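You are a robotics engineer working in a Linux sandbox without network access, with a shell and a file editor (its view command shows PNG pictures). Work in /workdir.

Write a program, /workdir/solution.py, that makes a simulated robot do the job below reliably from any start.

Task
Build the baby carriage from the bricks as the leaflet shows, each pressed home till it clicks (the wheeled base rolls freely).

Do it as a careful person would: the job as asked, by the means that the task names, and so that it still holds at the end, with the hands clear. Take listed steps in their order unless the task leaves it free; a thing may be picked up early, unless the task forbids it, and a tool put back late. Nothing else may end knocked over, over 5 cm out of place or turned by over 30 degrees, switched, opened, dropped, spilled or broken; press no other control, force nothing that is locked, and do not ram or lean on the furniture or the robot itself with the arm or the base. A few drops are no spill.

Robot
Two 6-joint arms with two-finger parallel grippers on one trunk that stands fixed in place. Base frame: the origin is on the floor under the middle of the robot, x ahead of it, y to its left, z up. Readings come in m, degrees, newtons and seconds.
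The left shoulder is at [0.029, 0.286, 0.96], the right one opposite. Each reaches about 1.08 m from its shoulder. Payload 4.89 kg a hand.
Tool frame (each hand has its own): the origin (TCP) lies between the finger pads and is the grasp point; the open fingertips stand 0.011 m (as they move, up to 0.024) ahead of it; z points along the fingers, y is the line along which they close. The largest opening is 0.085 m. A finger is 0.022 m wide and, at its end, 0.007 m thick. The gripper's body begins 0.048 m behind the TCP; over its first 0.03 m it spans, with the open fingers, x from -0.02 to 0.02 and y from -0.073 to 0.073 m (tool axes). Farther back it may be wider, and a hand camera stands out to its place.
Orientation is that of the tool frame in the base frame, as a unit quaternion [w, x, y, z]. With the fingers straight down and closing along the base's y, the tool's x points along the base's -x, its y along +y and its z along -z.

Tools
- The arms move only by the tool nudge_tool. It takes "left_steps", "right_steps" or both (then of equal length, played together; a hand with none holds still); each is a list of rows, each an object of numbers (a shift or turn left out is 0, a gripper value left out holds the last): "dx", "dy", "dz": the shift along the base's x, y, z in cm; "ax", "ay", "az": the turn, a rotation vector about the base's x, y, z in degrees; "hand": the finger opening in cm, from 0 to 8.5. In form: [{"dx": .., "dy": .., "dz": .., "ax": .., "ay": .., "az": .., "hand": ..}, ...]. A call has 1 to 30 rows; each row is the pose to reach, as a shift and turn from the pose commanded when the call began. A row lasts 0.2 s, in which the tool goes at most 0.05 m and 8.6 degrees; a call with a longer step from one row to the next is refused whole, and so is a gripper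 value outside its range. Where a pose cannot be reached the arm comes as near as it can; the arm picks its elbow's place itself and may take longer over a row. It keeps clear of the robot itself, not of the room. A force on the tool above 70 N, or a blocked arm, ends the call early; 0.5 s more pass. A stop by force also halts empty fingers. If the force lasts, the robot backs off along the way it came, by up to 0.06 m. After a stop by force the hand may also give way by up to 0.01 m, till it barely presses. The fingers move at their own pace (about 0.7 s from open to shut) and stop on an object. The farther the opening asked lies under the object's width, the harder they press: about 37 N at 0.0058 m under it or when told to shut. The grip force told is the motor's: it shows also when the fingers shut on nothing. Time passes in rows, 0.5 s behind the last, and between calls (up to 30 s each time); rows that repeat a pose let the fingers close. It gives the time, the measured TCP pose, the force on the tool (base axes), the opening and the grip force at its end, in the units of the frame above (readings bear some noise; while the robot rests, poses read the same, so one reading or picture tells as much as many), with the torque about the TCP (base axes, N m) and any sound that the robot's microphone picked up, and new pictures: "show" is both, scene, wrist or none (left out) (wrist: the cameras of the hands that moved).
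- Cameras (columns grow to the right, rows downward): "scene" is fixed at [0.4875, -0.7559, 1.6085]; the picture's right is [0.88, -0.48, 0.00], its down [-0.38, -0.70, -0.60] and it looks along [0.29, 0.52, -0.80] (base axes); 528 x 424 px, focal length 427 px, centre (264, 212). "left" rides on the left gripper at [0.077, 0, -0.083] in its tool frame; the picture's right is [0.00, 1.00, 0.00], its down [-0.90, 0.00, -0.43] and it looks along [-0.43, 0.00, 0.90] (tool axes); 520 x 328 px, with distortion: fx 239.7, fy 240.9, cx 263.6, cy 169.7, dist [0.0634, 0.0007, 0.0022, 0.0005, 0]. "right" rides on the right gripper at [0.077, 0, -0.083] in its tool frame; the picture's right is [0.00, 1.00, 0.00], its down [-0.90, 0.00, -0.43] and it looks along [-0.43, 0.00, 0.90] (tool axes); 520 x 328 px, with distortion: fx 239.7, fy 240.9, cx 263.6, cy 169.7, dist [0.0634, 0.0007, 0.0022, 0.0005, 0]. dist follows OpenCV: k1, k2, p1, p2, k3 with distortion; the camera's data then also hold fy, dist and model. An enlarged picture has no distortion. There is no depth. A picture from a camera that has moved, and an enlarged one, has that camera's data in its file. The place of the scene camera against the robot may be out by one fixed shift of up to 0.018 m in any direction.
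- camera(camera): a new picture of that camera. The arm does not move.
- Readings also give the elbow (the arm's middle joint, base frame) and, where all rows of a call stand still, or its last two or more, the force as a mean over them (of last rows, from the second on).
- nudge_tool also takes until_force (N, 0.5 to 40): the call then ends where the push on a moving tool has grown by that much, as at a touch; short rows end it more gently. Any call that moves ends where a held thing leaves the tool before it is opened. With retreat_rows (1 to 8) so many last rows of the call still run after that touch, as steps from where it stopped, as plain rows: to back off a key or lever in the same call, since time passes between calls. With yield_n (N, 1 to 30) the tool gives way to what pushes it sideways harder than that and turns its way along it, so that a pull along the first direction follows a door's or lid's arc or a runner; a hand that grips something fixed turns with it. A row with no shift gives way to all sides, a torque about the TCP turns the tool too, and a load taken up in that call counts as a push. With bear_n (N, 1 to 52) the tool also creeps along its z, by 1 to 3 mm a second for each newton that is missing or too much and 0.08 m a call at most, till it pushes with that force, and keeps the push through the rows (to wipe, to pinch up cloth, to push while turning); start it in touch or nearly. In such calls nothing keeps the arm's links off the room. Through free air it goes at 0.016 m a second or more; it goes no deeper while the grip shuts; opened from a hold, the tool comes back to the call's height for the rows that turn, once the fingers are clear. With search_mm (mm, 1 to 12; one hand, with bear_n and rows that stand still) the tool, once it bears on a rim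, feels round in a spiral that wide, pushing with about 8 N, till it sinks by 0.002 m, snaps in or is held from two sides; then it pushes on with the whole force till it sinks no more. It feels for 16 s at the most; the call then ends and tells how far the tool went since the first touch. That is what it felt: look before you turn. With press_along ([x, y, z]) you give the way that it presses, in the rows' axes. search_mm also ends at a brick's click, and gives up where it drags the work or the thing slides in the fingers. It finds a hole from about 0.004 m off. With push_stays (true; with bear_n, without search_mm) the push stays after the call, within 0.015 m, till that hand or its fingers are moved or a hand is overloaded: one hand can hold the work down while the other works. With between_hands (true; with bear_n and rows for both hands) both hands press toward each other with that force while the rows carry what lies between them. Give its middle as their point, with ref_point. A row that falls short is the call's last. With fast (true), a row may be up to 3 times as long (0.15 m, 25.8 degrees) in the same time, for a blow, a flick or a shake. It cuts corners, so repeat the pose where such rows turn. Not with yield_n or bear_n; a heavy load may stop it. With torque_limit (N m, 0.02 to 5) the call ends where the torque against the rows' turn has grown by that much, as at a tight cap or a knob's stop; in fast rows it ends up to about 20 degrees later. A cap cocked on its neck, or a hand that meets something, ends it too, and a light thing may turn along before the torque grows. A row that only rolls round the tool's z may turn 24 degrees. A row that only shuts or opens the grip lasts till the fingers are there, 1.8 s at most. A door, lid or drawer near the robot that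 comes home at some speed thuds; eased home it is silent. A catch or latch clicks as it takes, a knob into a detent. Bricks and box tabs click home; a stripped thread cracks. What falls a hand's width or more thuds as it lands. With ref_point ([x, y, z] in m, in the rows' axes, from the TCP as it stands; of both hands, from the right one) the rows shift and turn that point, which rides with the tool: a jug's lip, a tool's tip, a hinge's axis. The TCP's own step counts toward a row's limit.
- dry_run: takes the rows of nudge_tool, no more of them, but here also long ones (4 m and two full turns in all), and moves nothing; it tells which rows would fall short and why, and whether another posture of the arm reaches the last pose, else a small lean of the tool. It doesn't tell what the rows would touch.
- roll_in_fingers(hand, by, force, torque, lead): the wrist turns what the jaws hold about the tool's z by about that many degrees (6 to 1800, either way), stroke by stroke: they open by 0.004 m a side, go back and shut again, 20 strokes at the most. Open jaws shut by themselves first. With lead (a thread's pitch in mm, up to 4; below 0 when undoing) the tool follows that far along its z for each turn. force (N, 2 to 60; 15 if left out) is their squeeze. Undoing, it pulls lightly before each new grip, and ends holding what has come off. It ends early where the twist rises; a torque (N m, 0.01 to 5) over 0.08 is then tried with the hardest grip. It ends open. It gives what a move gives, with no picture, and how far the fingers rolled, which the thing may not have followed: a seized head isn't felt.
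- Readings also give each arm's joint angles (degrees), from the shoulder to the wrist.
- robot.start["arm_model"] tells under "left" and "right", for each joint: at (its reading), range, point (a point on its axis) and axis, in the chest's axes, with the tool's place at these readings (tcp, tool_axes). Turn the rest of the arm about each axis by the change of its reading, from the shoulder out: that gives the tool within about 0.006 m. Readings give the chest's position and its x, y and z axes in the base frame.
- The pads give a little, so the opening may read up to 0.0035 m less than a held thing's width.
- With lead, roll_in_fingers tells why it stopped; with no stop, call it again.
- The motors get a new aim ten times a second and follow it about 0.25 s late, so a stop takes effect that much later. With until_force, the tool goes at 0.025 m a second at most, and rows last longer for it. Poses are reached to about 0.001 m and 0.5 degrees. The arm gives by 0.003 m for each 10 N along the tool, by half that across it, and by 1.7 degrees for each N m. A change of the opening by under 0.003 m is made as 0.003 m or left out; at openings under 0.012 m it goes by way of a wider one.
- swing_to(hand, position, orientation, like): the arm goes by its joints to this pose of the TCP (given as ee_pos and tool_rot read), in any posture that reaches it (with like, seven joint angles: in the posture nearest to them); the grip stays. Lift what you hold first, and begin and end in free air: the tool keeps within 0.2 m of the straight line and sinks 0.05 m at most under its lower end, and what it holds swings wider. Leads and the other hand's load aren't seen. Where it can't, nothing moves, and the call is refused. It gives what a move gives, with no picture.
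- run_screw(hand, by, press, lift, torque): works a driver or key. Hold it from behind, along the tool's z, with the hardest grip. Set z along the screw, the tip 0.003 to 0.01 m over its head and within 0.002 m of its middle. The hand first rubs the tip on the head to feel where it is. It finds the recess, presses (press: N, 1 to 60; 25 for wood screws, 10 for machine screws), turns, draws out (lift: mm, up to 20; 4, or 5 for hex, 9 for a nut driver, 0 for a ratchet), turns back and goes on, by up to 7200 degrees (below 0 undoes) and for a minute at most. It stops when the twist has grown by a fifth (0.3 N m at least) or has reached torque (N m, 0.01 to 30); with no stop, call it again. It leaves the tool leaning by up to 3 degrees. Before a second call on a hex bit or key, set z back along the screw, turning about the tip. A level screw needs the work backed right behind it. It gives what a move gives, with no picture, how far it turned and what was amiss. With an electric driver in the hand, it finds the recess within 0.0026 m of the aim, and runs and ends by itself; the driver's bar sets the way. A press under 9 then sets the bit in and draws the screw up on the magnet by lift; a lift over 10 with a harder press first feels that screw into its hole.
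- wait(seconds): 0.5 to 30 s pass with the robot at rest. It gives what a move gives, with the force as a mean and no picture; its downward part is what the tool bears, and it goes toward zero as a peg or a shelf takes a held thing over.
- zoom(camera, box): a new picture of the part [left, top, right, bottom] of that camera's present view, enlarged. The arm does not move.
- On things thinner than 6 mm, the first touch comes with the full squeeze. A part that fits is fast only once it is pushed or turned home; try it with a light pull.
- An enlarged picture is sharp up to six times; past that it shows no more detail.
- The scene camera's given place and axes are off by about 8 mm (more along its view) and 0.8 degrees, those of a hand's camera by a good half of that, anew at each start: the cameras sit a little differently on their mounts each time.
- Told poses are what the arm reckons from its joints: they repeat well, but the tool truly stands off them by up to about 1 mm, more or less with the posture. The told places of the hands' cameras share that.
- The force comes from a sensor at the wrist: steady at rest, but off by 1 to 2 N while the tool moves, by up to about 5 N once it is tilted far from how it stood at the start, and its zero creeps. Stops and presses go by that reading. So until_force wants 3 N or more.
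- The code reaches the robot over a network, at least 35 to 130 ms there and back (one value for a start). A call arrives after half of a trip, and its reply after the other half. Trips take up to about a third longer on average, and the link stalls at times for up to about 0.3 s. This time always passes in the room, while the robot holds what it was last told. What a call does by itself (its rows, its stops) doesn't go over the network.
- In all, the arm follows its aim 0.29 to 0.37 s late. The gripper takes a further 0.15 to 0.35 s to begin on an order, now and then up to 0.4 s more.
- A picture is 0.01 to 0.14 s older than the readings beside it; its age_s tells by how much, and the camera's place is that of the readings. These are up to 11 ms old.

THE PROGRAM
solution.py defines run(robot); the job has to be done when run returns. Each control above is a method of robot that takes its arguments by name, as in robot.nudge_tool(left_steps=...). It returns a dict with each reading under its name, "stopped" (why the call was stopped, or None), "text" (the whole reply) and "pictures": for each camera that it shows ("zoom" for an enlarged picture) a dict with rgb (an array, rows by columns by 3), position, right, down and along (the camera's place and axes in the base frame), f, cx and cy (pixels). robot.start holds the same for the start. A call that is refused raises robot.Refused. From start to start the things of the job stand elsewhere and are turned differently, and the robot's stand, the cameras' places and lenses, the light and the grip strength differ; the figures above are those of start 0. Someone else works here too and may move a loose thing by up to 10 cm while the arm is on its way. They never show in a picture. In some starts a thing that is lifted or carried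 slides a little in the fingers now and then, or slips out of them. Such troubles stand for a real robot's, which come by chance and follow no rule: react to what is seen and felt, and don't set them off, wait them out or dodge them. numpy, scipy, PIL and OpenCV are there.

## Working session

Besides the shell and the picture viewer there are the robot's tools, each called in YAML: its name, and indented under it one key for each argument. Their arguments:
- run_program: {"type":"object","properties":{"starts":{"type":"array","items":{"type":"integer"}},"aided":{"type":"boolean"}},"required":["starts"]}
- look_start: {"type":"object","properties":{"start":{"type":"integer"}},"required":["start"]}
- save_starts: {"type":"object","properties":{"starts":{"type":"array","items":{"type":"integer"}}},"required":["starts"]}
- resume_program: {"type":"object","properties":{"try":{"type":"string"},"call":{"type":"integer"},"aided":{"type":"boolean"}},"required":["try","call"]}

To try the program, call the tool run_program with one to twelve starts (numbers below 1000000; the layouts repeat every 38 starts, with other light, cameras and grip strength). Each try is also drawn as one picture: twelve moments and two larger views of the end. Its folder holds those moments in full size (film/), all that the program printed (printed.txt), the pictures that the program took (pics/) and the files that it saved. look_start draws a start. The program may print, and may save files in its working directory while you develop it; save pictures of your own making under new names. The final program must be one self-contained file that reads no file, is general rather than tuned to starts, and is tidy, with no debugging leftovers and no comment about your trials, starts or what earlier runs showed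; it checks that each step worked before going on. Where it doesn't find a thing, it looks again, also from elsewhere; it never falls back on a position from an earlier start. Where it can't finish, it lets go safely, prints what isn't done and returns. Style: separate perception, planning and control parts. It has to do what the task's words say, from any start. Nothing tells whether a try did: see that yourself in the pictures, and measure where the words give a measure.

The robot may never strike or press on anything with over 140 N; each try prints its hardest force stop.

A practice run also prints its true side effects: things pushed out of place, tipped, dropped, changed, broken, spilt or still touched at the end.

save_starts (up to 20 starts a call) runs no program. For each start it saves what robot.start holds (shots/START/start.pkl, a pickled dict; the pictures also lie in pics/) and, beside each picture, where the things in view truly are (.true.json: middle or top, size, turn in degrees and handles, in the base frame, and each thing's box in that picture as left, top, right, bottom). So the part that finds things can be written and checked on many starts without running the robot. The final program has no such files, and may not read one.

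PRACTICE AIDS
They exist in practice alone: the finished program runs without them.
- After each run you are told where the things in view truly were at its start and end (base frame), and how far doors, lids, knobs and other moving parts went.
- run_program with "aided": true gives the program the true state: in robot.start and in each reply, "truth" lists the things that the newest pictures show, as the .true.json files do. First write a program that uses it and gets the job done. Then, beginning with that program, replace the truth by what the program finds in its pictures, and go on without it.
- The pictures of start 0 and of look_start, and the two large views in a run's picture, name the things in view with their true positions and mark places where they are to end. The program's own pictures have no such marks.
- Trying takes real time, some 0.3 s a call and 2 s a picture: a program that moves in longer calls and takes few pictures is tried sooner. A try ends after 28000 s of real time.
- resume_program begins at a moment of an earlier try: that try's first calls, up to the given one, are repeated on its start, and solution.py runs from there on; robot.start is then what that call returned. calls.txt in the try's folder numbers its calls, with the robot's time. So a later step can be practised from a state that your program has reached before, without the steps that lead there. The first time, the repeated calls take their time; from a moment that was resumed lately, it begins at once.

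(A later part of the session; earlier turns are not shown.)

```bash
cd /workdir && ls -la . src dev && cat src/a_head.py src/b_model.py
```

```text
.:
total 36
drwxr-xr-x  8 agent agent 4096 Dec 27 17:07 .
drwxr-xr-x 22 root  root  4096 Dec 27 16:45 ..
drwxr-xr-x  2 agent agent 4096 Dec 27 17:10 dev
drwxr-xr-x  2 agent agent 4096 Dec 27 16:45 pics
drwxr-xr-x 18 agent agent 4096 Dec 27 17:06 runs
drwxr-xr-x 40 agent agent 4096 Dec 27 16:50 shots
-rw-r--r--  1 agent agent 3210 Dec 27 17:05 solution.py
drwxr-xr-x  2 agent agent 4096 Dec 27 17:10 src
drwxr-xr-x  3 agent agent 4096 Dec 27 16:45 start0

dev:
total 360136
drwxr-xr-x 2 agent agent      4096 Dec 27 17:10 .
drwxr-xr-x 8 agent agent      4096 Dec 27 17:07 ..
-rw-r--r-- 1 agent agent       312 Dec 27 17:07 build.py
-rw-r--r-- 1 agent agent       756 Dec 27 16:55 e1.py
-rw-r--r-- 1 agent agent       928 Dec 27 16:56 e2.py
-rw-r--r-- 1 agent agent       724 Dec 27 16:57 e3.py
-rw-r--r-- 1 agent agent      1716 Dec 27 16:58 e4.py
-rw-r--r-- 1 agent agent      2126 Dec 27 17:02 e5.py
-rw-r--r-- 1 agent agent      1403 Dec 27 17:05 e6.py
-rw-r--r-- 1 agent agent      1807 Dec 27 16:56 explib.py
-rw-r--r-- 1 agent agent 340723834 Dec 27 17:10 fits.pkl
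-rw-r--r-- 1 agent agent   3357989 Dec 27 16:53 leaf.png
-rw-r--r-- 1 agent agent       750 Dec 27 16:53 mosaic.py
-rw-r--r-- 1 agent agent       760 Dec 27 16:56 sheet.py
-rw-r--r-- 1 agent agent   4130449 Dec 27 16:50 sheet0.png
-rw-r--r-- 1 agent agent   4210116 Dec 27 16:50 sheet1.png
-rw-r--r-- 1 agent agent   4182966 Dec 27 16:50 sheet2.png
-rw-r--r-- 1 agent agent    731479 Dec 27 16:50 sheet3.png
-rw-r--r-- 1 agent agent     24097 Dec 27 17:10 sol.py
-rw-r--r-- 1 agent agent       724 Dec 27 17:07 t1.py
-rw-r--r-- 1 agent agent      1702 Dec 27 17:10 t2.py
-rw-r--r-- 1 agent agent       909 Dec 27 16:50 tab.py
-rw-r--r-- 1 agent agent      1227 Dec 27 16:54 top.py
-rw-r--r-- 1 agent agent   3773150 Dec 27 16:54 top0.png
-rw-r--r-- 1 agent agent   3375965 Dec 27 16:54 top1.png
-rw-r--r-- 1 agent agent      1454 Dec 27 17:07 util.py
-rw-r--r-- 1 agent agent   2000672 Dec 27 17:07 v.png
-rw-r--r-- 1 agent agent       698 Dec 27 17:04 v1.py
-rw-r--r-- 1 agent agent   2166681 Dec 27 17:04 v2.png
-rw-r--r-- 1 agent agent      1099 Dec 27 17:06 v3.py

src:
total 40
drwxr-xr-x 2 agent agent 4096 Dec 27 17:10 .
drwxr-xr-x 8 agent agent 4096 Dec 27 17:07 ..
-rw-r--r-- 1 agent agent 4868 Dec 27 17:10 a_head.py
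-rw-r--r-- 1 agent agent 9455 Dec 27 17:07 b_model.py
-rw-r--r-- 1 agent agent 9775 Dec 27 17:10 c_fit.py
"""Builds the brick baby carriage of the leaflet with a two-armed robot.

The file has five parts: geometry, the model (parts, leaflet, hand), perception,
planning and control.  Lengths are in metres, angles in degrees, and a pose is a
4 x 4 matrix.  A part's own frame has its origin in the middle of its underside,
x along its length and z up through its studs.
"""
import itertools
from dataclasses import dataclass

import cv2
import numpy as np
from scipy.optimize import least_squares
from scipy.spatial.transform import Rotation

# =============================================================================
# Geometry
# =============================================================================

MM = 0.001


def make_pose(position=(0, 0, 0), turn=(0, 0, 0)):
    """The pose with this position and this rotation vector."""
    pose = np.eye(4)
    pose[:3, :3] = cv2.Rodrigues(np.radians(np.asarray(turn, float)))[0]
    pose[:3, 3] = position
    return pose


def level_pose(x, y, z, yaw=0.0):
    return make_pose((x, y, z), (0, 0, yaw))


def shifted(pose, shift):
    moved = pose.copy()
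    moved[:3, 3] += shift
    return moved


def inverse(pose):
    result = np.eye(4)
    result[:3, :3] = pose[:3, :3].T
    result[:3, 3] = -pose[:3, :3].T @ pose[:3, 3]
    return result


def transform(pose, points):
    return np.asarray(points) @ pose[:3, :3].T + pose[:3, 3]


def turn_of(pose):
    return Rotation.from_matrix(pose[:3, :3]).as_rotvec(degrees=True)


def yaw_of(pose):
    return np.degrees(np.arctan2(pose[1, 0], pose[0, 0]))


def lean_of(pose):
    """The angle between the pose's z and the vertical."""
    return np.degrees(np.arccos(np.clip(pose[2, 2], -1, 1)))


def wrap(angle, period=360.0):
    return (angle + period / 2) % period - period / 2


def heading(yaw):
    return np.array([np.cos(np.radians(yaw)), np.sin(np.radians(yaw)), 0.0])


def flat_distance(a, b):
    return float(np.hypot(*(a[:2, 3] - b[:2, 3])))


def span(limit, step):
    """Evenly spaced values from -limit to limit, zero among them."""
    count = int(round(limit / step))
    return np.arange(-count, count + 1) * step


@dataclass(frozen=True)
class Box:
    pose: np.ndarray
    half: np.ndarray

    @staticmethod
    def between(low, high):
        low, high = np.minimum(low, high), np.maximum(low, high)
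        return Box(make_pose((low + high) / 2), (high - low) / 2)

    def moved(self, pose):
        return Box(pose @ self.pose, self.half)

    def grown(self, margin):
        return Box(self.pose, self.half + margin)

    def corners(self):
        return transform(self.pose, np.array(list(itertools.product((-1, 1), repeat=3))) * self.half)

    def planes(self):
        """Rows (normal, offset) with normal . point <= offset inside the box."""
        normals = np.vstack([self.pose[:3, :3].T, -self.pose[:3, :3].T])
        return np.c_[normals, normals @ self.pose[:3, 3] + np.tile(self.half, 2)]


def box_gaps(first, second):
    """For each pair of boxes from the two lists, the widest gap along a separating axis."""
    axes_a = np.array([box.pose[:3, :3].T for box in first])[:, None]
    axes_b = np.array([box.pose[:3, :3].T for box in second])[None]
    axes_a, axes_b = np.broadcast_arrays(axes_a, axes_b)
    crosses = np.cross(axes_a[:, :, :, None], axes_b[:, :, None]).reshape(len(first), len(second), 9, 3)
    crosses /= np.maximum(np.linalg.norm(crosses, axis=-1, keepdims=True), 1e-6)
    axes = np.concatenate([axes_a, axes_b, crosses], axis=2)
    apart = np.array([box.pose[:3, 3] for box in first])[:, None] - [box.pose[:3, 3] for box in second]
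    half_a = np.array([box.half for box in first])[:, None, None]
    half_b = np.array([box.half for box in second])[None, :, None]
    gaps = (np.abs(axes @ apart[..., None])[..., 0]
            - (np.abs(axes @ axes_a.swapaxes(-1, -2)) * half_a).sum(-1)
            - (np.abs(axes @ axes_b.swapaxes(-1, -2)) * half_b).sum(-1))
    return np.where(np.linalg.norm(axes, axis=-1) > 0.5, gaps, -np.inf).max(-1)


def clearance(first, second):
    return float(box_gaps(first, second).min()) if first and second else np.inf


def moved_planes(pose, planes):
    normals = planes[:, :3] @ pose[:3, :3].T
    return np.c_[normals, planes[:, 3] + normals @ pose[:3, 3]]


def hidden(points, eye, solids):
    """Which points have one of the convex solids between them and the eye."""
    covered = np.zeros(len(points), bool)
    for planes in solids:
        at_point = points @ planes[:, :3].T - planes[:, 3] + 0.2 * MM
        at_eye = planes[:, :3] @ eye - planes[:, 3] + 0.2 * MM
        crossing = at_point / (at_point - at_eye + 1e-12)
        enter = np.where(at_point > 0, np.where(at_eye > 0, 2.0, crossing), 0.0).max(1)
        leave = np.where((at_point <= 0) & (at_eye > 0), crossing, 1.0).min(1)
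        covered |= enter < leave
    return covered


# =============================================================================
# The model: parts, leaflet and hand
# =============================================================================

PITCH = 16 * MM
PLAY = 0.2 * MM
BRICK_HEIGHT = 19.2 * MM
PLATE_HEIGHT = 6.4 * MM
SLOPE_LIP = 6.4 * MM
STUD_HEIGHT = 4.2 * MM
STUD_RADIUS = 4.7 * MM
HOLE_RADIUS = 3.0 * MM
DECK_HEIGHT = 32 * MM
DECK_THICKNESS = 9.6 * MM
WHEEL_RADIUS = 14.5 * MM
WHEEL_BASE = 131 * MM
WHEEL_SPAN = (34 * MM, 45 * MM)
EDGE_SPACING = 1.5 * MM


@dataclass(frozen=True)
class Wireframe:
    """Points on the edges of a thing, the edges' directions there, and the solids that hide some."""
    points: np.ndarray
    tangents: np.ndarray
    on_stud: np.ndarray
    solids: tuple = ()

    def moved(self, pose):
        return Wireframe(transform(pose, self.points), self.tangents @ pose[:3, :3].T, self.on_stud,
                         tuple(moved_planes(pose, planes) for planes in self.solids))

    def only(self, chosen):
        return Wireframe(self.points[chosen], self.tangents[chosen], self.on_stud[chosen], self.solids)

    @staticmethod
    def joined(frames):
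        return Wireframe(np.vstack([frame.points for frame in frames]),
                         np.vstack([frame.tangents for frame in frames]),
                         np.hstack([frame.on_stud for frame in frames]),
                         tuple(planes for frame in frames for planes in frame.solids))

    @staticmethod
    def line(start, end, spacing=EDGE_SPACING):
        start, end = np.asarray(start, float), np.asarray(end, float)
        length = np.linalg.norm(end - start)
        count = max(2, int(length / spacing))
        share = (np.arange(count)[:, None] + 1) / (count + 1)
        return Wireframe(start + share * (end - start), np.tile((end - start) / length, (count, 1)),
                         np.zeros(count, bool))

    @staticmethod
    def circle(centre, radius, on_stud=False):
        """A level circle."""
        count = 4 * int(np.ceil(np.pi * radius / 2 / EDGE_SPACING))
        angle = 2 * np.pi * np.arange(count) / count
        outward = np.c_[np.cos(angle), np.sin(angle), np.zeros(count)]
        return Wireframe(centre + radius * outward, np.cross((0, 0, 1), outward), np.full(count, on_stud))

    @staticmethod
    def cylinder(foot, radius, height, sides):
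        """The top rim and the solid of an upright cylinder."""
        angle = 2 * np.pi * np.arange(sides) / sides
        normals = np.c_[np.cos(angle), np.sin(angle), np.zeros(sides)]
        inner = radius * np.cos(np.pi / sides)
        planes = np.vstack([np.c_[normals, normals @ foot + inner],
                            (0, 0, 1, foot[2] + height), (0, 0, -1, -foot[2])])
        rim = Wireframe.circle(foot + (0, 0, height), radius)
        return Wireframe(rim.points, rim.tangents, rim.on_stud, (planes,))

    @staticmethod
    def prism(profile, half_width):
        """A solid with this anticlockwise (x, z) profile, drawn out along y."""
        lines, planes = [], [(0, 1, 0, half_width), (0, -1, 0, half_width)]
        for (x0, z0), (x1, z1) in zip(profile, profile[1:] + profile[:1]):
            lines.append(Wireframe.line((x0, -half_width, z0), (x0, half_width, z0)))
            lines += [Wireframe.line((x0, y, z0), (x1, y, z1)) for y in (-half_width, half_width)]
            normal = np.array([z1 - z0, 0, x0 - x1]) / np.hypot(x1 - x0, z1 - z0)
            planes.append((*normal, normal @ (x0, 0, z0)))
        edges = Wireframe.joined(lines)
        return Wireframe(edges.points, edges.tangents, edges.on_stud, (np.array(planes),))

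    @staticmethod
    def stud(foot):
        outside = Wireframe.cylinder(foot, STUD_RADIUS, STUD_HEIGHT, 8)
        both = Wireframe.joined([outside, Wireframe.circle(foot + (0, 0, STUD_HEIGHT), HOLE_RADIUS)])
        return Wireframe(both.points, both.tangents, ~both.on_stud, both.solids)


class Kind:
    """A sort of part.  A slope has its studs at the -x end and falls toward +x."""

    def __init__(self, name, colour, columns, height=BRICK_HEIGHT, form="block"):
        self.name, self.colour, self.height, self.form = name, colour, height, form
        rows = 4 if form == "base" else 2
        self.length, self.width = columns * PITCH - PLAY, rows * PITCH - PLAY
        self.symmetry = 360 if form == "slope" else 90 if columns == rows else 180
        self.studs = np.array([((column + 0.5 - columns / 2) * PITCH, (row + 0.5 - rows / 2) * PITCH, height)
                               for column in range(1 if form == "slope" else columns) for row in range(rows)])
        self.body = self._body()
        self.wireframe = Wireframe.joined([self.body] + [Wireframe.stud(foot) for foot in self.studs])
        self.boxes = self._boxes()

    def _body(self):
        end = self.length / 2
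        if self.form == "round":
            return Wireframe.joined([Wireframe.cylinder(np.zeros(3), end, self.height, 24),
                                     Wireframe.circle(np.zeros(3), end)])
        low = self.height - DECK_THICKNESS if self.form == "base" else 0.0
        front = [(end, SLOPE_LIP), (PITCH - end, self.height)] if self.form == "slope" else [(end, self.height)]
        return Wireframe.prism([(-end, low), (end, low), *front, (-end, self.height)], self.width / 2)

    def _boxes(self):
        end, side = self.length / 2, self.width / 2
        boxes = [Box.between(np.array([-end, -side, 0]), np.array([end, side, self.height + STUD_HEIGHT]))]
        if self.form == "base":
            for x, y in itertools.product((-1, 1), repeat=2):
                boxes.append(Box.between(np.array([x * WHEEL_BASE / 2 - WHEEL_RADIUS, y * WHEEL_SPAN[0], 0]),
                                         np.array([x * WHEEL_BASE / 2 + WHEEL_RADIUS, y * WHEEL_SPAN[1],
                                                   2 * WHEEL_RADIUS])))
        return boxes

    @property
    def middle(self):
        return np.array([0, 0, self.height / 2])


BASE = Kind("wheeled base", "grey", 10, DECK_HEIGHT, "base")
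ORANGE = Kind("orange round brick", "orange", 2, form="round")
RED = Kind("red 2x2 brick", "red", 2)
WHITE = Kind("white 2x6 plate", "white", 6, PLATE_HEIGHT)
BLUE = Kind("blue 2x4 brick", "blue", 4)
SKY = Kind("light blue 2x2 brick", "sky", 2)
YELLOW = Kind("yellow 2x4 brick", "yellow", 4)
PINK = Kind("pink 2x2 plate", "pink", 2, PLATE_HEIGHT)
GREEN_4 = Kind("green 2x4 brick", "green", 4)
GREEN_3 = Kind("green 2x3 brick", "green", 3)
SLOPE_2 = Kind("green 2x2 slope", "green", 2, form="slope")
SLOPE_3 = Kind("green 2x3 slope", "green", 3, form="slope")
BLACK = Kind("black 2x4 brick", "black", 4)


@dataclass(frozen=True)
class Slot:
    """Where the leaflet puts a part: its middle lies `column` studs from the handle's end of the base."""
    step: int
    kind: Kind
    column: float
    bricks_below: int
    plates_below: int
    yaw: float = 0.0

    @property
    def pose(self):
        height = DECK_HEIGHT + self.bricks_below * BRICK_HEIGHT + self.plates_below * PLATE_HEIGHT
        return level_pose((self.column - 5) * PITCH, 0, height, self.yaw)


LEAFLET_STEPS = (
    Slot(2, ORANGE, 1, 0, 0), Slot(2, RED, 4, 0, 0), Slot(2, RED, 8, 0, 0),
    Slot(3, WHITE, 6, 1, 0),
    Slot(4, BLUE, 4, 1, 1), Slot(4, BLUE, 8, 1, 1),
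    Slot(5, YELLOW, 6, 2, 1), Slot(5, SKY, 3, 2, 1), Slot(5, SKY, 9, 2, 1),
    Slot(6, PINK, 5, 3, 1), Slot(6, RED, 3, 3, 1), Slot(6, GREEN_4, 8, 3, 1),
    Slot(7, GREEN_3, 6.5, 4, 1), Slot(7, SLOPE_2, 9, 4, 1), Slot(7, RED, 2, 4, 1),
    Slot(8, SLOPE_3, 7.5, 5, 1), Slot(8, BLACK, 2, 5, 1, yaw=90),
)


def carriage_wireframe(slots):
    """The base with the parts of these slots on it, without the studs that they cover."""
    members = [(BASE, np.eye(4))] + [(slot.kind, slot.pose) for slot in slots]
    bodies = [kind.body.moved(pose) for kind, pose in members]
    feet = np.vstack([transform(pose, kind.studs) for kind, pose in members])
    solids = [planes for body in bodies for planes in body.solids]
    bare = [foot for foot in feet
            if not any((planes[:, :3] @ (foot + (0, 0, 2 * MM)) < planes[:, 3]).all() for planes in solids)]
    return Wireframe.joined(bodies + [Wireframe.stud(foot) for foot in bare])


def carriage_boxes(slots):
    return BASE.boxes + [box.moved(slot.pose) for slot in slots for box in slot.kind.boxes]


FULL_OPENING = 85 * MM
CAMERA_PLACE = np.array([0.077, 0.0, -0.083])


def fingertip(opening):
    """How far the fingertips stand ahead of the grasp point."""
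    return float(np.interp(opening / MM, (20, 32, 45, 55, 70, 85), (24.2, 23.8, 22.1, 19.9, 16.4, 11.1))) * MM


def hand_boxes(opening):
    """The hand in the tool frame: the two pads first, then fingers, knuckles, body, camera and wrist."""
    inner, tip = opening / 2 / MM, fingertip(opening) / MM
    pairs = [((-11, inner, tip - 38), (11, inner + 7.5, tip)),
             ((-9, inner + 7, tip - 40), (9, inner + 13.5, tip - 5)),
             ((-15, inner - 2, tip - 58), (15, inner + 35, tip - 37)),
             ((-20, 0, -95), (20, min(76, inner + 49), tip - 58))]
    spans = [((low[0], side * low[1], low[2]), (high[0], side * high[1], high[2]))
             for low, high in pairs for side in (1, -1)]
    spans += [((-56, -42, -150), (40, 42, -82)), ((40, -18, -120), (100, 18, -82)),
              ((-60, -60, -300), (60, 60, -150))]
    return [Box.between(np.array(low) * MM, np.array(high) * MM) for low, high in spans]
```

```bash
cd /workdir && cat src/c_fit.py dev/util.py dev/build.py dev/explib.py dev/t2.py dev/sheet.py
```

```text
# =============================================================================
# Perception: fitting wireframes to pictures
# =============================================================================

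LEVEL = np.array([1.0, 1.0, 0.0, 0.0, 0.0, 1e3])


class View:
    """An enlarged picture from a hand camera.  `mount` corrects the camera's told pose."""

    def __init__(self, picture, tool, opening, mount):
        self.rgb = np.ascontiguousarray(picture["rgb"])
        self.focal = float(picture["f"])
        self.centre = np.array([picture["cx"], picture["cy"]], float) - 0.5
        self.size = np.array(self.rgb.shape[1::-1])
        self.told = np.eye(4)
        axes = np.c_[picture["right"], picture["down"], picture["along"]]
        self.told[:3, :3] = Rotation.from_matrix(axes).as_matrix()
        self.told[:3, 3] = picture["position"]
        self.tool, self.opening, self.mount = tool, opening, mount
        self.smooth = cv2.GaussianBlur(self.rgb.astype(np.float32), (0, 0), 0.8)
        self.fields = {}

    @property
    def camera(self):
        return self.told @ self.mount

    @property
    def eye(self):
        return self.camera[:3, 3]

    def project(self, points):
        local = transform(inverse(self.camera), points)
        return self.centre + self.focal * local[..., :2] / np.maximum(local[..., 2:], 1e-3)

    def on_level(self, pixels, height):
        """Where the lines of sight through these pixels meet a level plane."""
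        flat = (np.asarray(pixels, float) - self.centre) / self.focal
        rays = np.concatenate([flat, np.ones_like(flat[..., :1])], -1) @ self.camera[:3, :3].T
        return self.eye + rays * (height - self.eye[2]) / np.minimum(rays[..., 2:], -1e-3)

    def inside(self, pixels, border=0):
        return ((pixels >= border) & (pixels <= self.size - 1 - border)).all(-1)

    def scale_at(self, point):
        """Pixels per metre at that point."""
        return self.focal / max(transform(inverse(self.camera), point)[2], 0.02)

    def hand_solids(self):
        return tuple(box.grown(1 * MM).moved(self.tool).planes() for box in hand_boxes(self.opening)[:8])

    def normals(self, frame):
        """The picture's unit normals of the edges of a wireframe in the base frame."""
        step = self.project(frame.points + 0.1 * MM * frame.tangents) - self.project(frame.points)
        return step[:, ::-1] * (1, -1) / np.maximum(np.linalg.norm(step, axis=1, keepdims=True), 1e-9)

    def direction_field(self, blur):
        """Per pixel, the direction across the edges about it as (cos, sin) of its double angle.

        The length is near 1 at a clean edge and near 0 on bare or muddled ground.
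        """
        blur = round(max(blur, 0.5) * 2) / 2
        if blur not in self.fields:
            dx = cv2.Scharr(self.smooth, -1, 1, 0, scale=1 / 32)
            dy = cv2.Scharr(self.smooth, -1, 0, 1, scale=1 / 32)
            xx, yy, xy = (cv2.GaussianBlur(term.sum(2), (0, 0), blur) for term in (dx * dx, dy * dy, dx * dy))
            floor = 3 * np.median(xx + yy) + 1.0
            self.fields[blur] = np.dstack([xx - yy, 2 * xy]) / (xx + yy + floor)[..., None]
        return self.fields[blur]


def visible_part(view, frame, pose, screens=()):
    """The wireframe's points that the view shows at this pose, with other solids in the way."""
    world = transform(pose, frame.points)
    seen = view.inside(view.project(world), 3)
    eye = transform(inverse(pose), view.eye)
    seen[seen] = ~hidden(frame.points[seen], eye, frame.solids)
    seen[seen] = ~hidden(world[seen], view.eye, tuple(screens) + view.hand_solids())
    return frame.only(seen)


def edge_support(view, frame, poses, blur):
    """For each pose and point of a wireframe, from -1 to 1, whether the picture has such an edge there."""
    poses = np.asarray(poses).reshape(-1, 4, 4)
    field = view.direction_field(blur)
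    local = inverse(view.camera) @ poses
    rotation = local[:, :3, :3].swapaxes(1, 2).astype(np.float32)
    points = frame.points.astype(np.float32) @ rotation + local[:, None, :3, 3].astype(np.float32)
    tangents = frame.tangents.astype(np.float32) @ rotation
    flat = points[..., :2] / np.maximum(points[..., 2:], 1e-3)
    along = tangents[..., :2] - flat * tangents[..., 2:]
    pixels = np.rint(view.centre + view.focal * flat).astype(np.int32)
    found = field[np.clip(pixels[..., 1], 0, view.size[1] - 1), np.clip(pixels[..., 0], 0, view.size[0] - 1)]
    x, y = along[..., 0], along[..., 1]
    support = ((y * y - x * x) * found[..., 0] - 2 * x * y * found[..., 1]) / (x * x + y * y + 1e-9)
    return support * view.inside(pixels)


def best_pose(view, frame, poses, slack, most_points=400):
    """Of many poses, the one whose edges the picture shows best, each edge within about `slack`."""
    frame = frame.only(slice(None, None, 1 + len(frame.points) // most_points))
    blur = slack * view.scale_at(poses[0][:3, 3]) / 2
    scores = np.hstack([edge_support(view, frame, poses[first:first + 1000], blur).sum(1)
                        for first in range(0, len(poses), 1000)])
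    return poses[int(np.argmax(scores))]


def poses_about(pose, shifts, turns, pivot=(0, 0, 0)):
    """The pose, turned about its point `pivot` by each of the turns and moved by each of the shifts."""
    about = transform(pose, pivot)
    turned = np.array([make_pose(about, turn) @ shifted(pose, -about) for turn in turns])
    poses = np.repeat(turned[None], len(shifts), 0)
    poses[:, :, :3, 3] += np.asarray(shifts)[:, None]
    return poses.reshape(-1, 4, 4)


def edge_offsets(view, frame, reach):
    """From each point of a wireframe in the base frame, the way to the edge near it: normals, pixels, weights."""
    pixels, normals = view.project(frame.points), view.normals(frame)
    steps = span(reach + 1.5, 0.5)
    samples = pixels[:, None] + steps[:, None] * normals[:, None]
    profile = 0
    for side in (-1.0, 0.0, 1.0):
        at = (samples + side * normals[:, None, ::-1] * (1, -1)).astype(np.float32)
        profile += cv2.remap(view.smooth, at, None, cv2.INTER_CUBIC, borderMode=cv2.BORDER_REPLICATE) / 3
    slope = np.linalg.norm(profile[:, 2:] - profile[:, :-2], axis=2)
    before, peak, after = slope[:, :-2], slope[:, 1:-1], slope[:, 2:]
    merit = np.where((peak >= before) & (peak > after), peak * np.exp(-0.5 * (steps[2:-2] / reach) ** 2), 0)
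    rows, best = np.arange(len(pixels)), merit.argmax(1)
    before, peak, after = before[rows, best], peak[rows, best], after[rows, best]
    offsets = steps[2:-2][best] + 0.25 * (after - before) / np.maximum(2 * peak - before - after, 1e-6)
    weights = np.where(merit[rows, best] > 0, peak ** 2 / (peak ** 2 + 6.0 ** 2), 0)
    return normals, offsets, weights


def motion_rows(view, points, normals, about):
    """How the points move along their normals, in pixels, per shift (m) and turn (rad) about a point."""
    camera = view.camera
    local = transform(inverse(camera), points)
    depth = local[:, 2:]
    pull = view.focal / depth * np.c_[normals, -(normals * local[:, :2] / depth).sum(1)] @ camera[:3, :3].T
    return np.c_[pull, np.cross(points - about, pull)]


def robust_weights(offsets, weights, reach):
    return weights / (1 + (offsets / max(reach / 3, 0.5)) ** 2)


def refine(view, frame, pose, freedom, reaches=(1.2, 0.8, 0.6, 0.5, 0.4, 0.4)):
    """Pulls a wireframe onto the picture's edges.

    `freedom` tells how far it may be off along and about the base's axes (m, degrees); `reaches`
    tell how far from each point its edge is sought, in mm, round after round.
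    """
    if len(frame.points) < 12:
        return pose
    spread = np.r_[freedom[:3], np.radians(freedom[3:])]
    stiffness = np.diag(1 / np.maximum(spread, 1e-7) ** 2)
    gone = np.zeros(6)
    for reach in reaches:
        placed = frame.moved(pose)
        about = placed.points.mean(0) if freedom[2] > 0 else pose[:3, 3]
        reach = max(reach * MM * view.scale_at(about), 1.5)
        normals, offsets, weights = edge_offsets(view, placed, reach)
        rows = motion_rows(view, placed.points, normals, about)
        step = np.zeros(6)
        for _ in range(3):
            trust = robust_weights(offsets - rows @ step, weights, reach) * 0.2
            step = np.linalg.solve(rows.T @ (rows * trust[:, None]) + stiffness,
                                   rows.T @ (offsets * trust) - stiffness @ gone)
        gone += step
        pose = make_pose(about + step[:3], np.degrees(step[3:])) @ shifted(pose, -about)
    return pose


def agreement(view, frame, pose):
    """How well, from 0 to 1, the picture shows the visible part of a wireframe at this pose."""
    if len(frame.points) < 12:
        return 0.0
    return float(edge_support(view, frame, pose, 0.2 * MM * view.scale_at(pose[:3, 3])).mean())


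def solve_mount(sightings):
    """The camera's offset on its mount, from (view, fitted pose) pairs of the base standing still.

    Returns the offset, the base's pose and the largest misfit left.
    """
    marks = BASE.studs[[0, 3, -4, -1]]
    seen = [transform(inverse(view.camera) @ pose, marks) for view, pose in sightings]
    first = sightings[0][1]

    def misfits(values):
        mount, base = make_pose(values[:3], values[3:6]), level_pose(*values[6:])
        return np.array([transform(view.told @ mount, points) - transform(base, marks)
                         for (view, _), points in zip(sightings, seen)])

    def cost(values):
        return np.r_[misfits(values).ravel() / (0.5 * MM), values[:3] / (4 * MM), values[3:6] / 0.5]

    values = least_squares(cost, np.r_[np.zeros(6), first[:3, 3], yaw_of(first)], x_scale="jac").x
    return make_pose(values[:3], values[3:6]), level_pose(*values[6:]), float(np.abs(misfits(values)).max())

import pickle,sys,cv2,numpy as np,time
sys.path.insert(0,'/workdir/dev')
from sol import *
from sheet import sheet
np.set_printoptions(precision=3,suppress=True,linewidth=200)
def tool_of(pos,q):
    T=np.eye(4); T[:3,:3]=Rotation.from_quat([q[1],q[2],q[3],q[0]]).as_matrix(); T[:3,3]=pos; return T
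def mkview(e,mount=None): return View(e['pic'],tool_of(e['pos'],e['rot']),e['width'],np.eye(4) if mount is None else mount)
def draw(v,items,z=2,crop=False):
    im=cv2.resize(v.rgb[...,::-1],None,fx=z,fy=z,interpolation=cv2.INTER_CUBIC); allp=[]
    for it in items:
        fr,pose=it[:2]; col=it[2] if len(it)>2 else (255,0,255)
        P=(v.project(transform(pose,fr.points))+0.5)*z-0.5; allp.append(P)
        for p in P: cv2.circle(im,(int(p[0]*16),int(p[1]*16)),14,col,-1,cv2.LINE_AA,4)
    if crop:
        P=np.vstack(allp); c=(P.min(0)+P.max(0))/2; h=max((P.max(0)-P.min(0)))/2+15
        im=cv2.getRectSubPix(im,(int(2*h),int(2*h)),(float(c[0]),float(c[1])))
    return im
NAMES={'grey wheeled base':BASE,'red two-by-two brick':RED,'orange round brick':ORANGE,'white two-by-six building plate':WHITE,'blue two-by-four brick':BLUE,'light blue two-by-two brick':SKY,'yellow two-by-four brick':YELLOW,'pink two-by-two building plate':PINK,'light green two-by-four brick':GREEN_4,'light green two-by-three brick':GREEN_3,'light green two-by-two sloped brick':SLOPE_2,'light green two-by-three sloped brick':SLOPE_3,'black two-by-four brick':BLACK}
import glob,sys
src=''.join(open(f).read() for f in sorted(glob.glob('/workdir/src/*.py')))
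src=src.rstrip('\n')+'\n'
open('/workdir/dev/sol.py','w').write(src)
if len(sys.argv)>1:
    extra=''.join('\n\n'+open(f).read() for f in sys.argv[1:] if f!='final')
    open('/workdir/solution.py','w').write(src+extra)
import numpy as np, pickle
from scipy.spatial.transform import Rotation as Rot
np.set_printoptions(precision=4,suppress=True,linewidth=200)
def q2R(q): return Rot.from_quat([q[1],q[2],q[3],q[0]])
D=q2R([0,0,1,0])
def down(yaw,tilt=0): return Rot.from_euler('z',yaw,degrees=True)*Rot.from_euler('y',-tilt,degrees=True)*D
class X:
    def __init__(s,robot):
        s.r=robot; s.last=robot.start; s.sync('left'); s.sync('right')
    cur={}
    def sync(s,h): s.cur[h]=(np.array(s.last[h+'_ee_pos']),q2R(s.last[h+'_tool_rot']))
    def go(s,h,p=None,R=None,hand=None,step=0.04,hold=0,tag='',**k):
        p0,R0=s.cur[h]
        p=p0 if p is None else np.array(p,float); R=R0 if R is None else R
        d=p-p0; rv=(R*R0.inv()).as_rotvec(degrees=True)
        n=int(max(1,np.ceil(max(np.linalg.norm(d)/step,np.linalg.norm(rv)/8))))
        rows=[dict(zip(('dx','dy','dz','ax','ay','az'),map(float,np.r_[d*100,rv]*(i+1)/n))) for i in range(n)]
        rows+=[dict(rows[-1]) for _ in range(hold)]
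        if hand is not None:
            for r in rows: r['hand']=hand
        r=s.last=s.r.nudge_tool(**{h+'_steps':rows},**k)
        s.cur[h]=(p,R)
        extra=[l for l in r['text'].split('\n') if not l.startswith(('left_','right_','chest','t:','left joints','right joints'))]
        e=(q2R(r[h+'_tool_rot'])*R.inv()).as_rotvec(degrees=True)
        LOG(tag,r['t'],h,np.array(r[h+'_ee_pos']),'err',((np.array(r[h+'_ee_pos'])-p)*1000).round(1),e.round(2),'F',r[h+'_contact_force'],'T',r[h+'_torque'],'w',r[h+'_gripper_width'],r[h+'_finger_force'],[e[:200] for e in extra])
        if r['stopped'] or 'bear_n' in k: s.sync(h)
        return r
def LOG(*a):
    with open('log.txt','a') as f: print(*a,file=f)
def uv(yaw): a=np.radians(yaw); return np.array([np.cos(a),np.sin(a)]),np.array([-np.sin(a),np.cos(a)])
from util import *
def lock(v,k,p,r=9*MM):
    fr=visible_part(v,k.wireframe,p)
    p=best_pose(v,fr,poses_about(p,[(x,y,0) for x in span(r,1*MM) for y in span(r,1*MM)],[(0,0,a) for a in (-1,0,1)]),1.2*MM)
    return fr,p
fits=[]
for s in (2,8,10,13,14,35):
    D=pickle.load(open(f'runs/011_start{s}/data.pkl','rb'))
    b=[t for t in D['truth'] if 'base' in t['name']][0]
    for h in ('left','right'):
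        S=[]
        for e in D['data']:
            if e['tag']=='calib' and e['hand']==h:
                v=mkview(e); fr,p=lock(v,BASE,level_pose(*b['centre'][:2],0.74,b['yaw']))
                for _ in range(2): p=refine(v,fr,p,np.array([1,1,1,2,2,10]))
                if agreement(v,fr,p)>0.4: S.append((v,p))
        M,B,mis=solve_mount(S)
        errs=[]
        for e in D['data']:
            if e['tag'] in NAMES and e['hand']==h:
                v=mkview(e,M); k=NAMES[e['tag']]
                t=min([t for t in D['truth'] if t['name']==e['tag']],key=lambda t:np.linalg.norm(v.project(np.array(t['centre']))-[260,164]))
                p0=level_pose(*t['centre'][:2],B[2,3],t['yaw'])
                fr,p=lock(v,k,p0,3*MM); p=refine(v,fr,p,LEVEL)
                pf=refine(v,fr,p,np.array([1,1,1,0,0,10]))
                errs.append([*(p-p0)[:2,3]*1000,wrap(yaw_of(p)-t['yaw']),agreement(v,fr,p),(pf-p)[2,3]*1000])
                fits.append((s,k.name,e,M,pf))
        errs=np.array(errs)
        print(s,h,len(S),'M',M[:3,3]*1000,turn_of(M),'B',(B[:3,3]-[*b['centre'][:2],0.74])*1000,'mis %.2f'%(mis*1000),'| mean',errs.mean(0).round(2),'sd',errs.std(0).round(2))
        fits+=[(s,BASE.name,dict(pic=None,view=v),None,p) for v,p in S]
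pickle.dump(fits,open('dev/fits.pkl','wb'))
import sys,glob,cv2,numpy as np
def sheet(fs,out='dev/v.png',cols=3,w=520):
    ims=[]
    for f in fs:
        im=cv2.imread(f) if isinstance(f,str) else f
        s=w/im.shape[1]; im=cv2.resize(im,None,fx=s,fy=s,interpolation=cv2.INTER_AREA if s<1 else cv2.INTER_CUBIC)
        if isinstance(f,str): cv2.putText(im,f.split('/')[-1][:-4],(4,16),0,0.5,(255,0,255),1)
        ims.append(im)
    rows=[]
    for i in range(0,len(ims),cols):
        r=ims[i:i+cols]; H=max(a.shape[0] for a in r)
        R=np.zeros((H,w*cols,3),np.uint8)
        for j,a in enumerate(r): R[:a.shape[0],j*w:j*w+a.shape[1]]=a[:,:w]
        rows.append(R)
    cv2.imwrite(out,np.vstack(rows))
if __name__=='__main__':
    sheet(sys.argv[3:],cols=int(sys.argv[1]),w=int(sys.argv[2]))
```

```bash
cd /workdir && rm -f dev/fits.pkl dev/sheet?.png dev/top?.png && cat dev/e5.py && ls runs runs/011_start2 runs/011_start2/pics | head -120 && cat runs/011_start2/printed.txt | tail -30 | cut -c1-600
```

```text
def run(robot):
    x=X(robot); data=[]; truth={}
    def note(r):
        for t in r['truth']: truth[(t['name'],tuple(t['centre']))]=t
    def zoom(h,box,tag):
        r=robot.zoom(camera=h,box=[int(b) for b in box]); note(r)
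        data.append(dict(tag=tag,hand=h,pic=r['pictures']['zoom'],pos=x.last[h+'_ee_pos'],rot=x.last[h+'_tool_rot'],width=x.last[h+'_gripper_width'],joints=x.last[h+'_joint angles']))
    note(robot.start)
    for X0,tilt in ((0.66,0),(0.88,15)):
        for h,s in (('left',1),('right',-1)):
            x.go(h,[X0,0.33*s,1.05],down(0,tilt))
        for h in ('left','right'):
            zoom(h,[0,0,325,205],'survey'); zoom(h,[195,0,520,205],'survey')
    x.go('left',[0.84,0.10,1.08],down(0,40))
    zoom('left',[60,0,400,214],'leaflet')
    x.go('left',[0.6,0.45,1.05],down(0)); x.go('right',[0.6,-0.45,1.05],down(0))
    T=list(truth.values())
    base=[t for t in T if 'base' in t['name']][0]
    for h,s in (('left',1),('right',-1)):
        B=np.array(base['centre'])
        az=np.degrees(np.arctan2(B[1]-0.42*s,B[0]-0.06))
        for yaw,tilt,dist in ((0,0,0.24),(60,0,0.22),(-60,0,0.22),(0,25,0.18),(0,-10,0.3)):
            R=down(az+yaw,tilt)
            ray=R.apply([-0.25,0,0.968]); p=B-ray*dist-R.apply([0.077,0,-0.083])
            r=np.hypot(p[0]-0.06,p[1]-0.42*s)
            if r>0.88+0.24*np.sin(np.radians(tilt)): p[:2]-=uv(az)[0]*(r-0.88-0.24*np.sin(np.radians(tilt)))
            x.go(h,p,R,hand=8.5,hold=1); zoom(h,[90,10,430,225],'calib')
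        for t in sorted(T,key=lambda t:abs(t['centre'][1])):
            C=np.array(t['centre'])
            if C[1]*s<=0 or t is base: continue
            az=np.degrees(np.arctan2(C[1]-0.42*s,C[0]-0.06)); r=np.hypot(C[0]-0.06,C[1]-0.42*s)
            yaw=az+(t['yaw']-az+90)%180-90; tilt=0
            if r>0.87: yaw=az; tilt=30
            R=down(yaw,tilt)
            p=C-R.apply([-0.33,0,0.944])*0.18-R.apply([0.077,0,-0.083])
            x.go(h,p,R,hand=5.0,hold=1); zoom(h,[160,80,368,211],t['name'])
        x.go(h,[0.6,0.45*s,1.05],down(0))
    pickle.dump(dict(data=data,truth=list(truth.values())),open('data.pkl','wb'))
runs:
002_start1
004_start1
005_start1
006_start1
007_start19
008_start19
009_start19
009_start37
010_start37
011_start10
011_start13
011_start14
011_start2
011_start35
011_start8
012_start37

runs/011_start2:
calls.txt
data.pkl
film
film.png
log.txt
pics
printed.txt
solution.py

runs/011_start2/pics:
000_left.json
000_left.png
000_right.json
000_right.png
000_scene.json
000_scene.png
003_zoom.json
003_zoom.png
004_zoom.json
004_zoom.png
005_zoom.json
005_zoom.png
006_zoom.json
006_zoom.png
010_zoom.json
010_zoom.png
011_zoom.json
011_zoom.png
012_zoom.json
012_zoom.png
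013_zoom.json
013_zoom.png
015_zoom.json
015_zoom.png
021_zoom.json
021_zoom.png
023_zoom.json
023_zoom.png
026_zoom.json
026_zoom.png
028_zoom.json
028_zoom.png
030_zoom.json
030_zoom.png
033_zoom.json
033_zoom.png
035_zoom.json
035_zoom.png
038_zoom.json
038_zoom.png
040_zoom.json
040_zoom.png
043_zoom.json
043_zoom.png
045_zoom.json
045_zoom.png
048_zoom.json
048_zoom.png
052_zoom.json
052_zoom.png
054_zoom.json
054_zoom.png
057_zoom.json
057_zoom.png
059_zoom.json
059_zoom.png
061_zoom.json
061_zoom.png
064_zoom.json
064_zoom.png
066_zoom.json
066_zoom.png
068_zoom.json
068_zoom.png
071_zoom.json
071_zoom.png
073_zoom.json
073_zoom.png
075_zoom.json
075_zoom.png
078_zoom.json
078_zoom.png
080_zoom.json
080_zoom.png
```

View /workdir/start0/pics/000_scene.png

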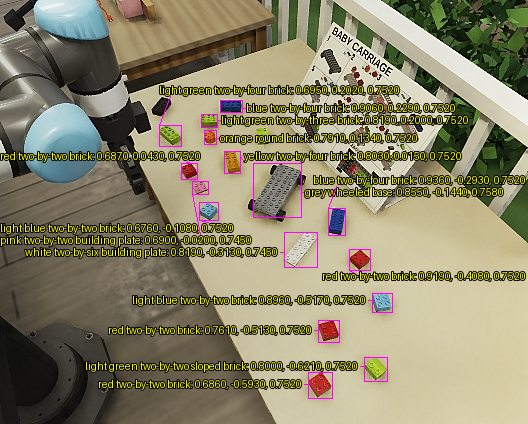

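```bash
cd /workdir && P=runs/011_start2/pics && python3 dev/sheet.py 4 480 $P/003_zoom.png $P/004_zoom.png $P/005_zoom.png $P/006_zoom.png $P/010_zoom.png $P/011_zoom.png $P/012_zoom.png $P/013_zoom.png $P/015_zoom.png $P/021_zoom.png $P/023_zoom.png $P/028_zoom.png $P/033_zoom.png $P/035_zoom.png $P/038_zoom.png $P/040_zoom.png
```

```text
(no output)
```

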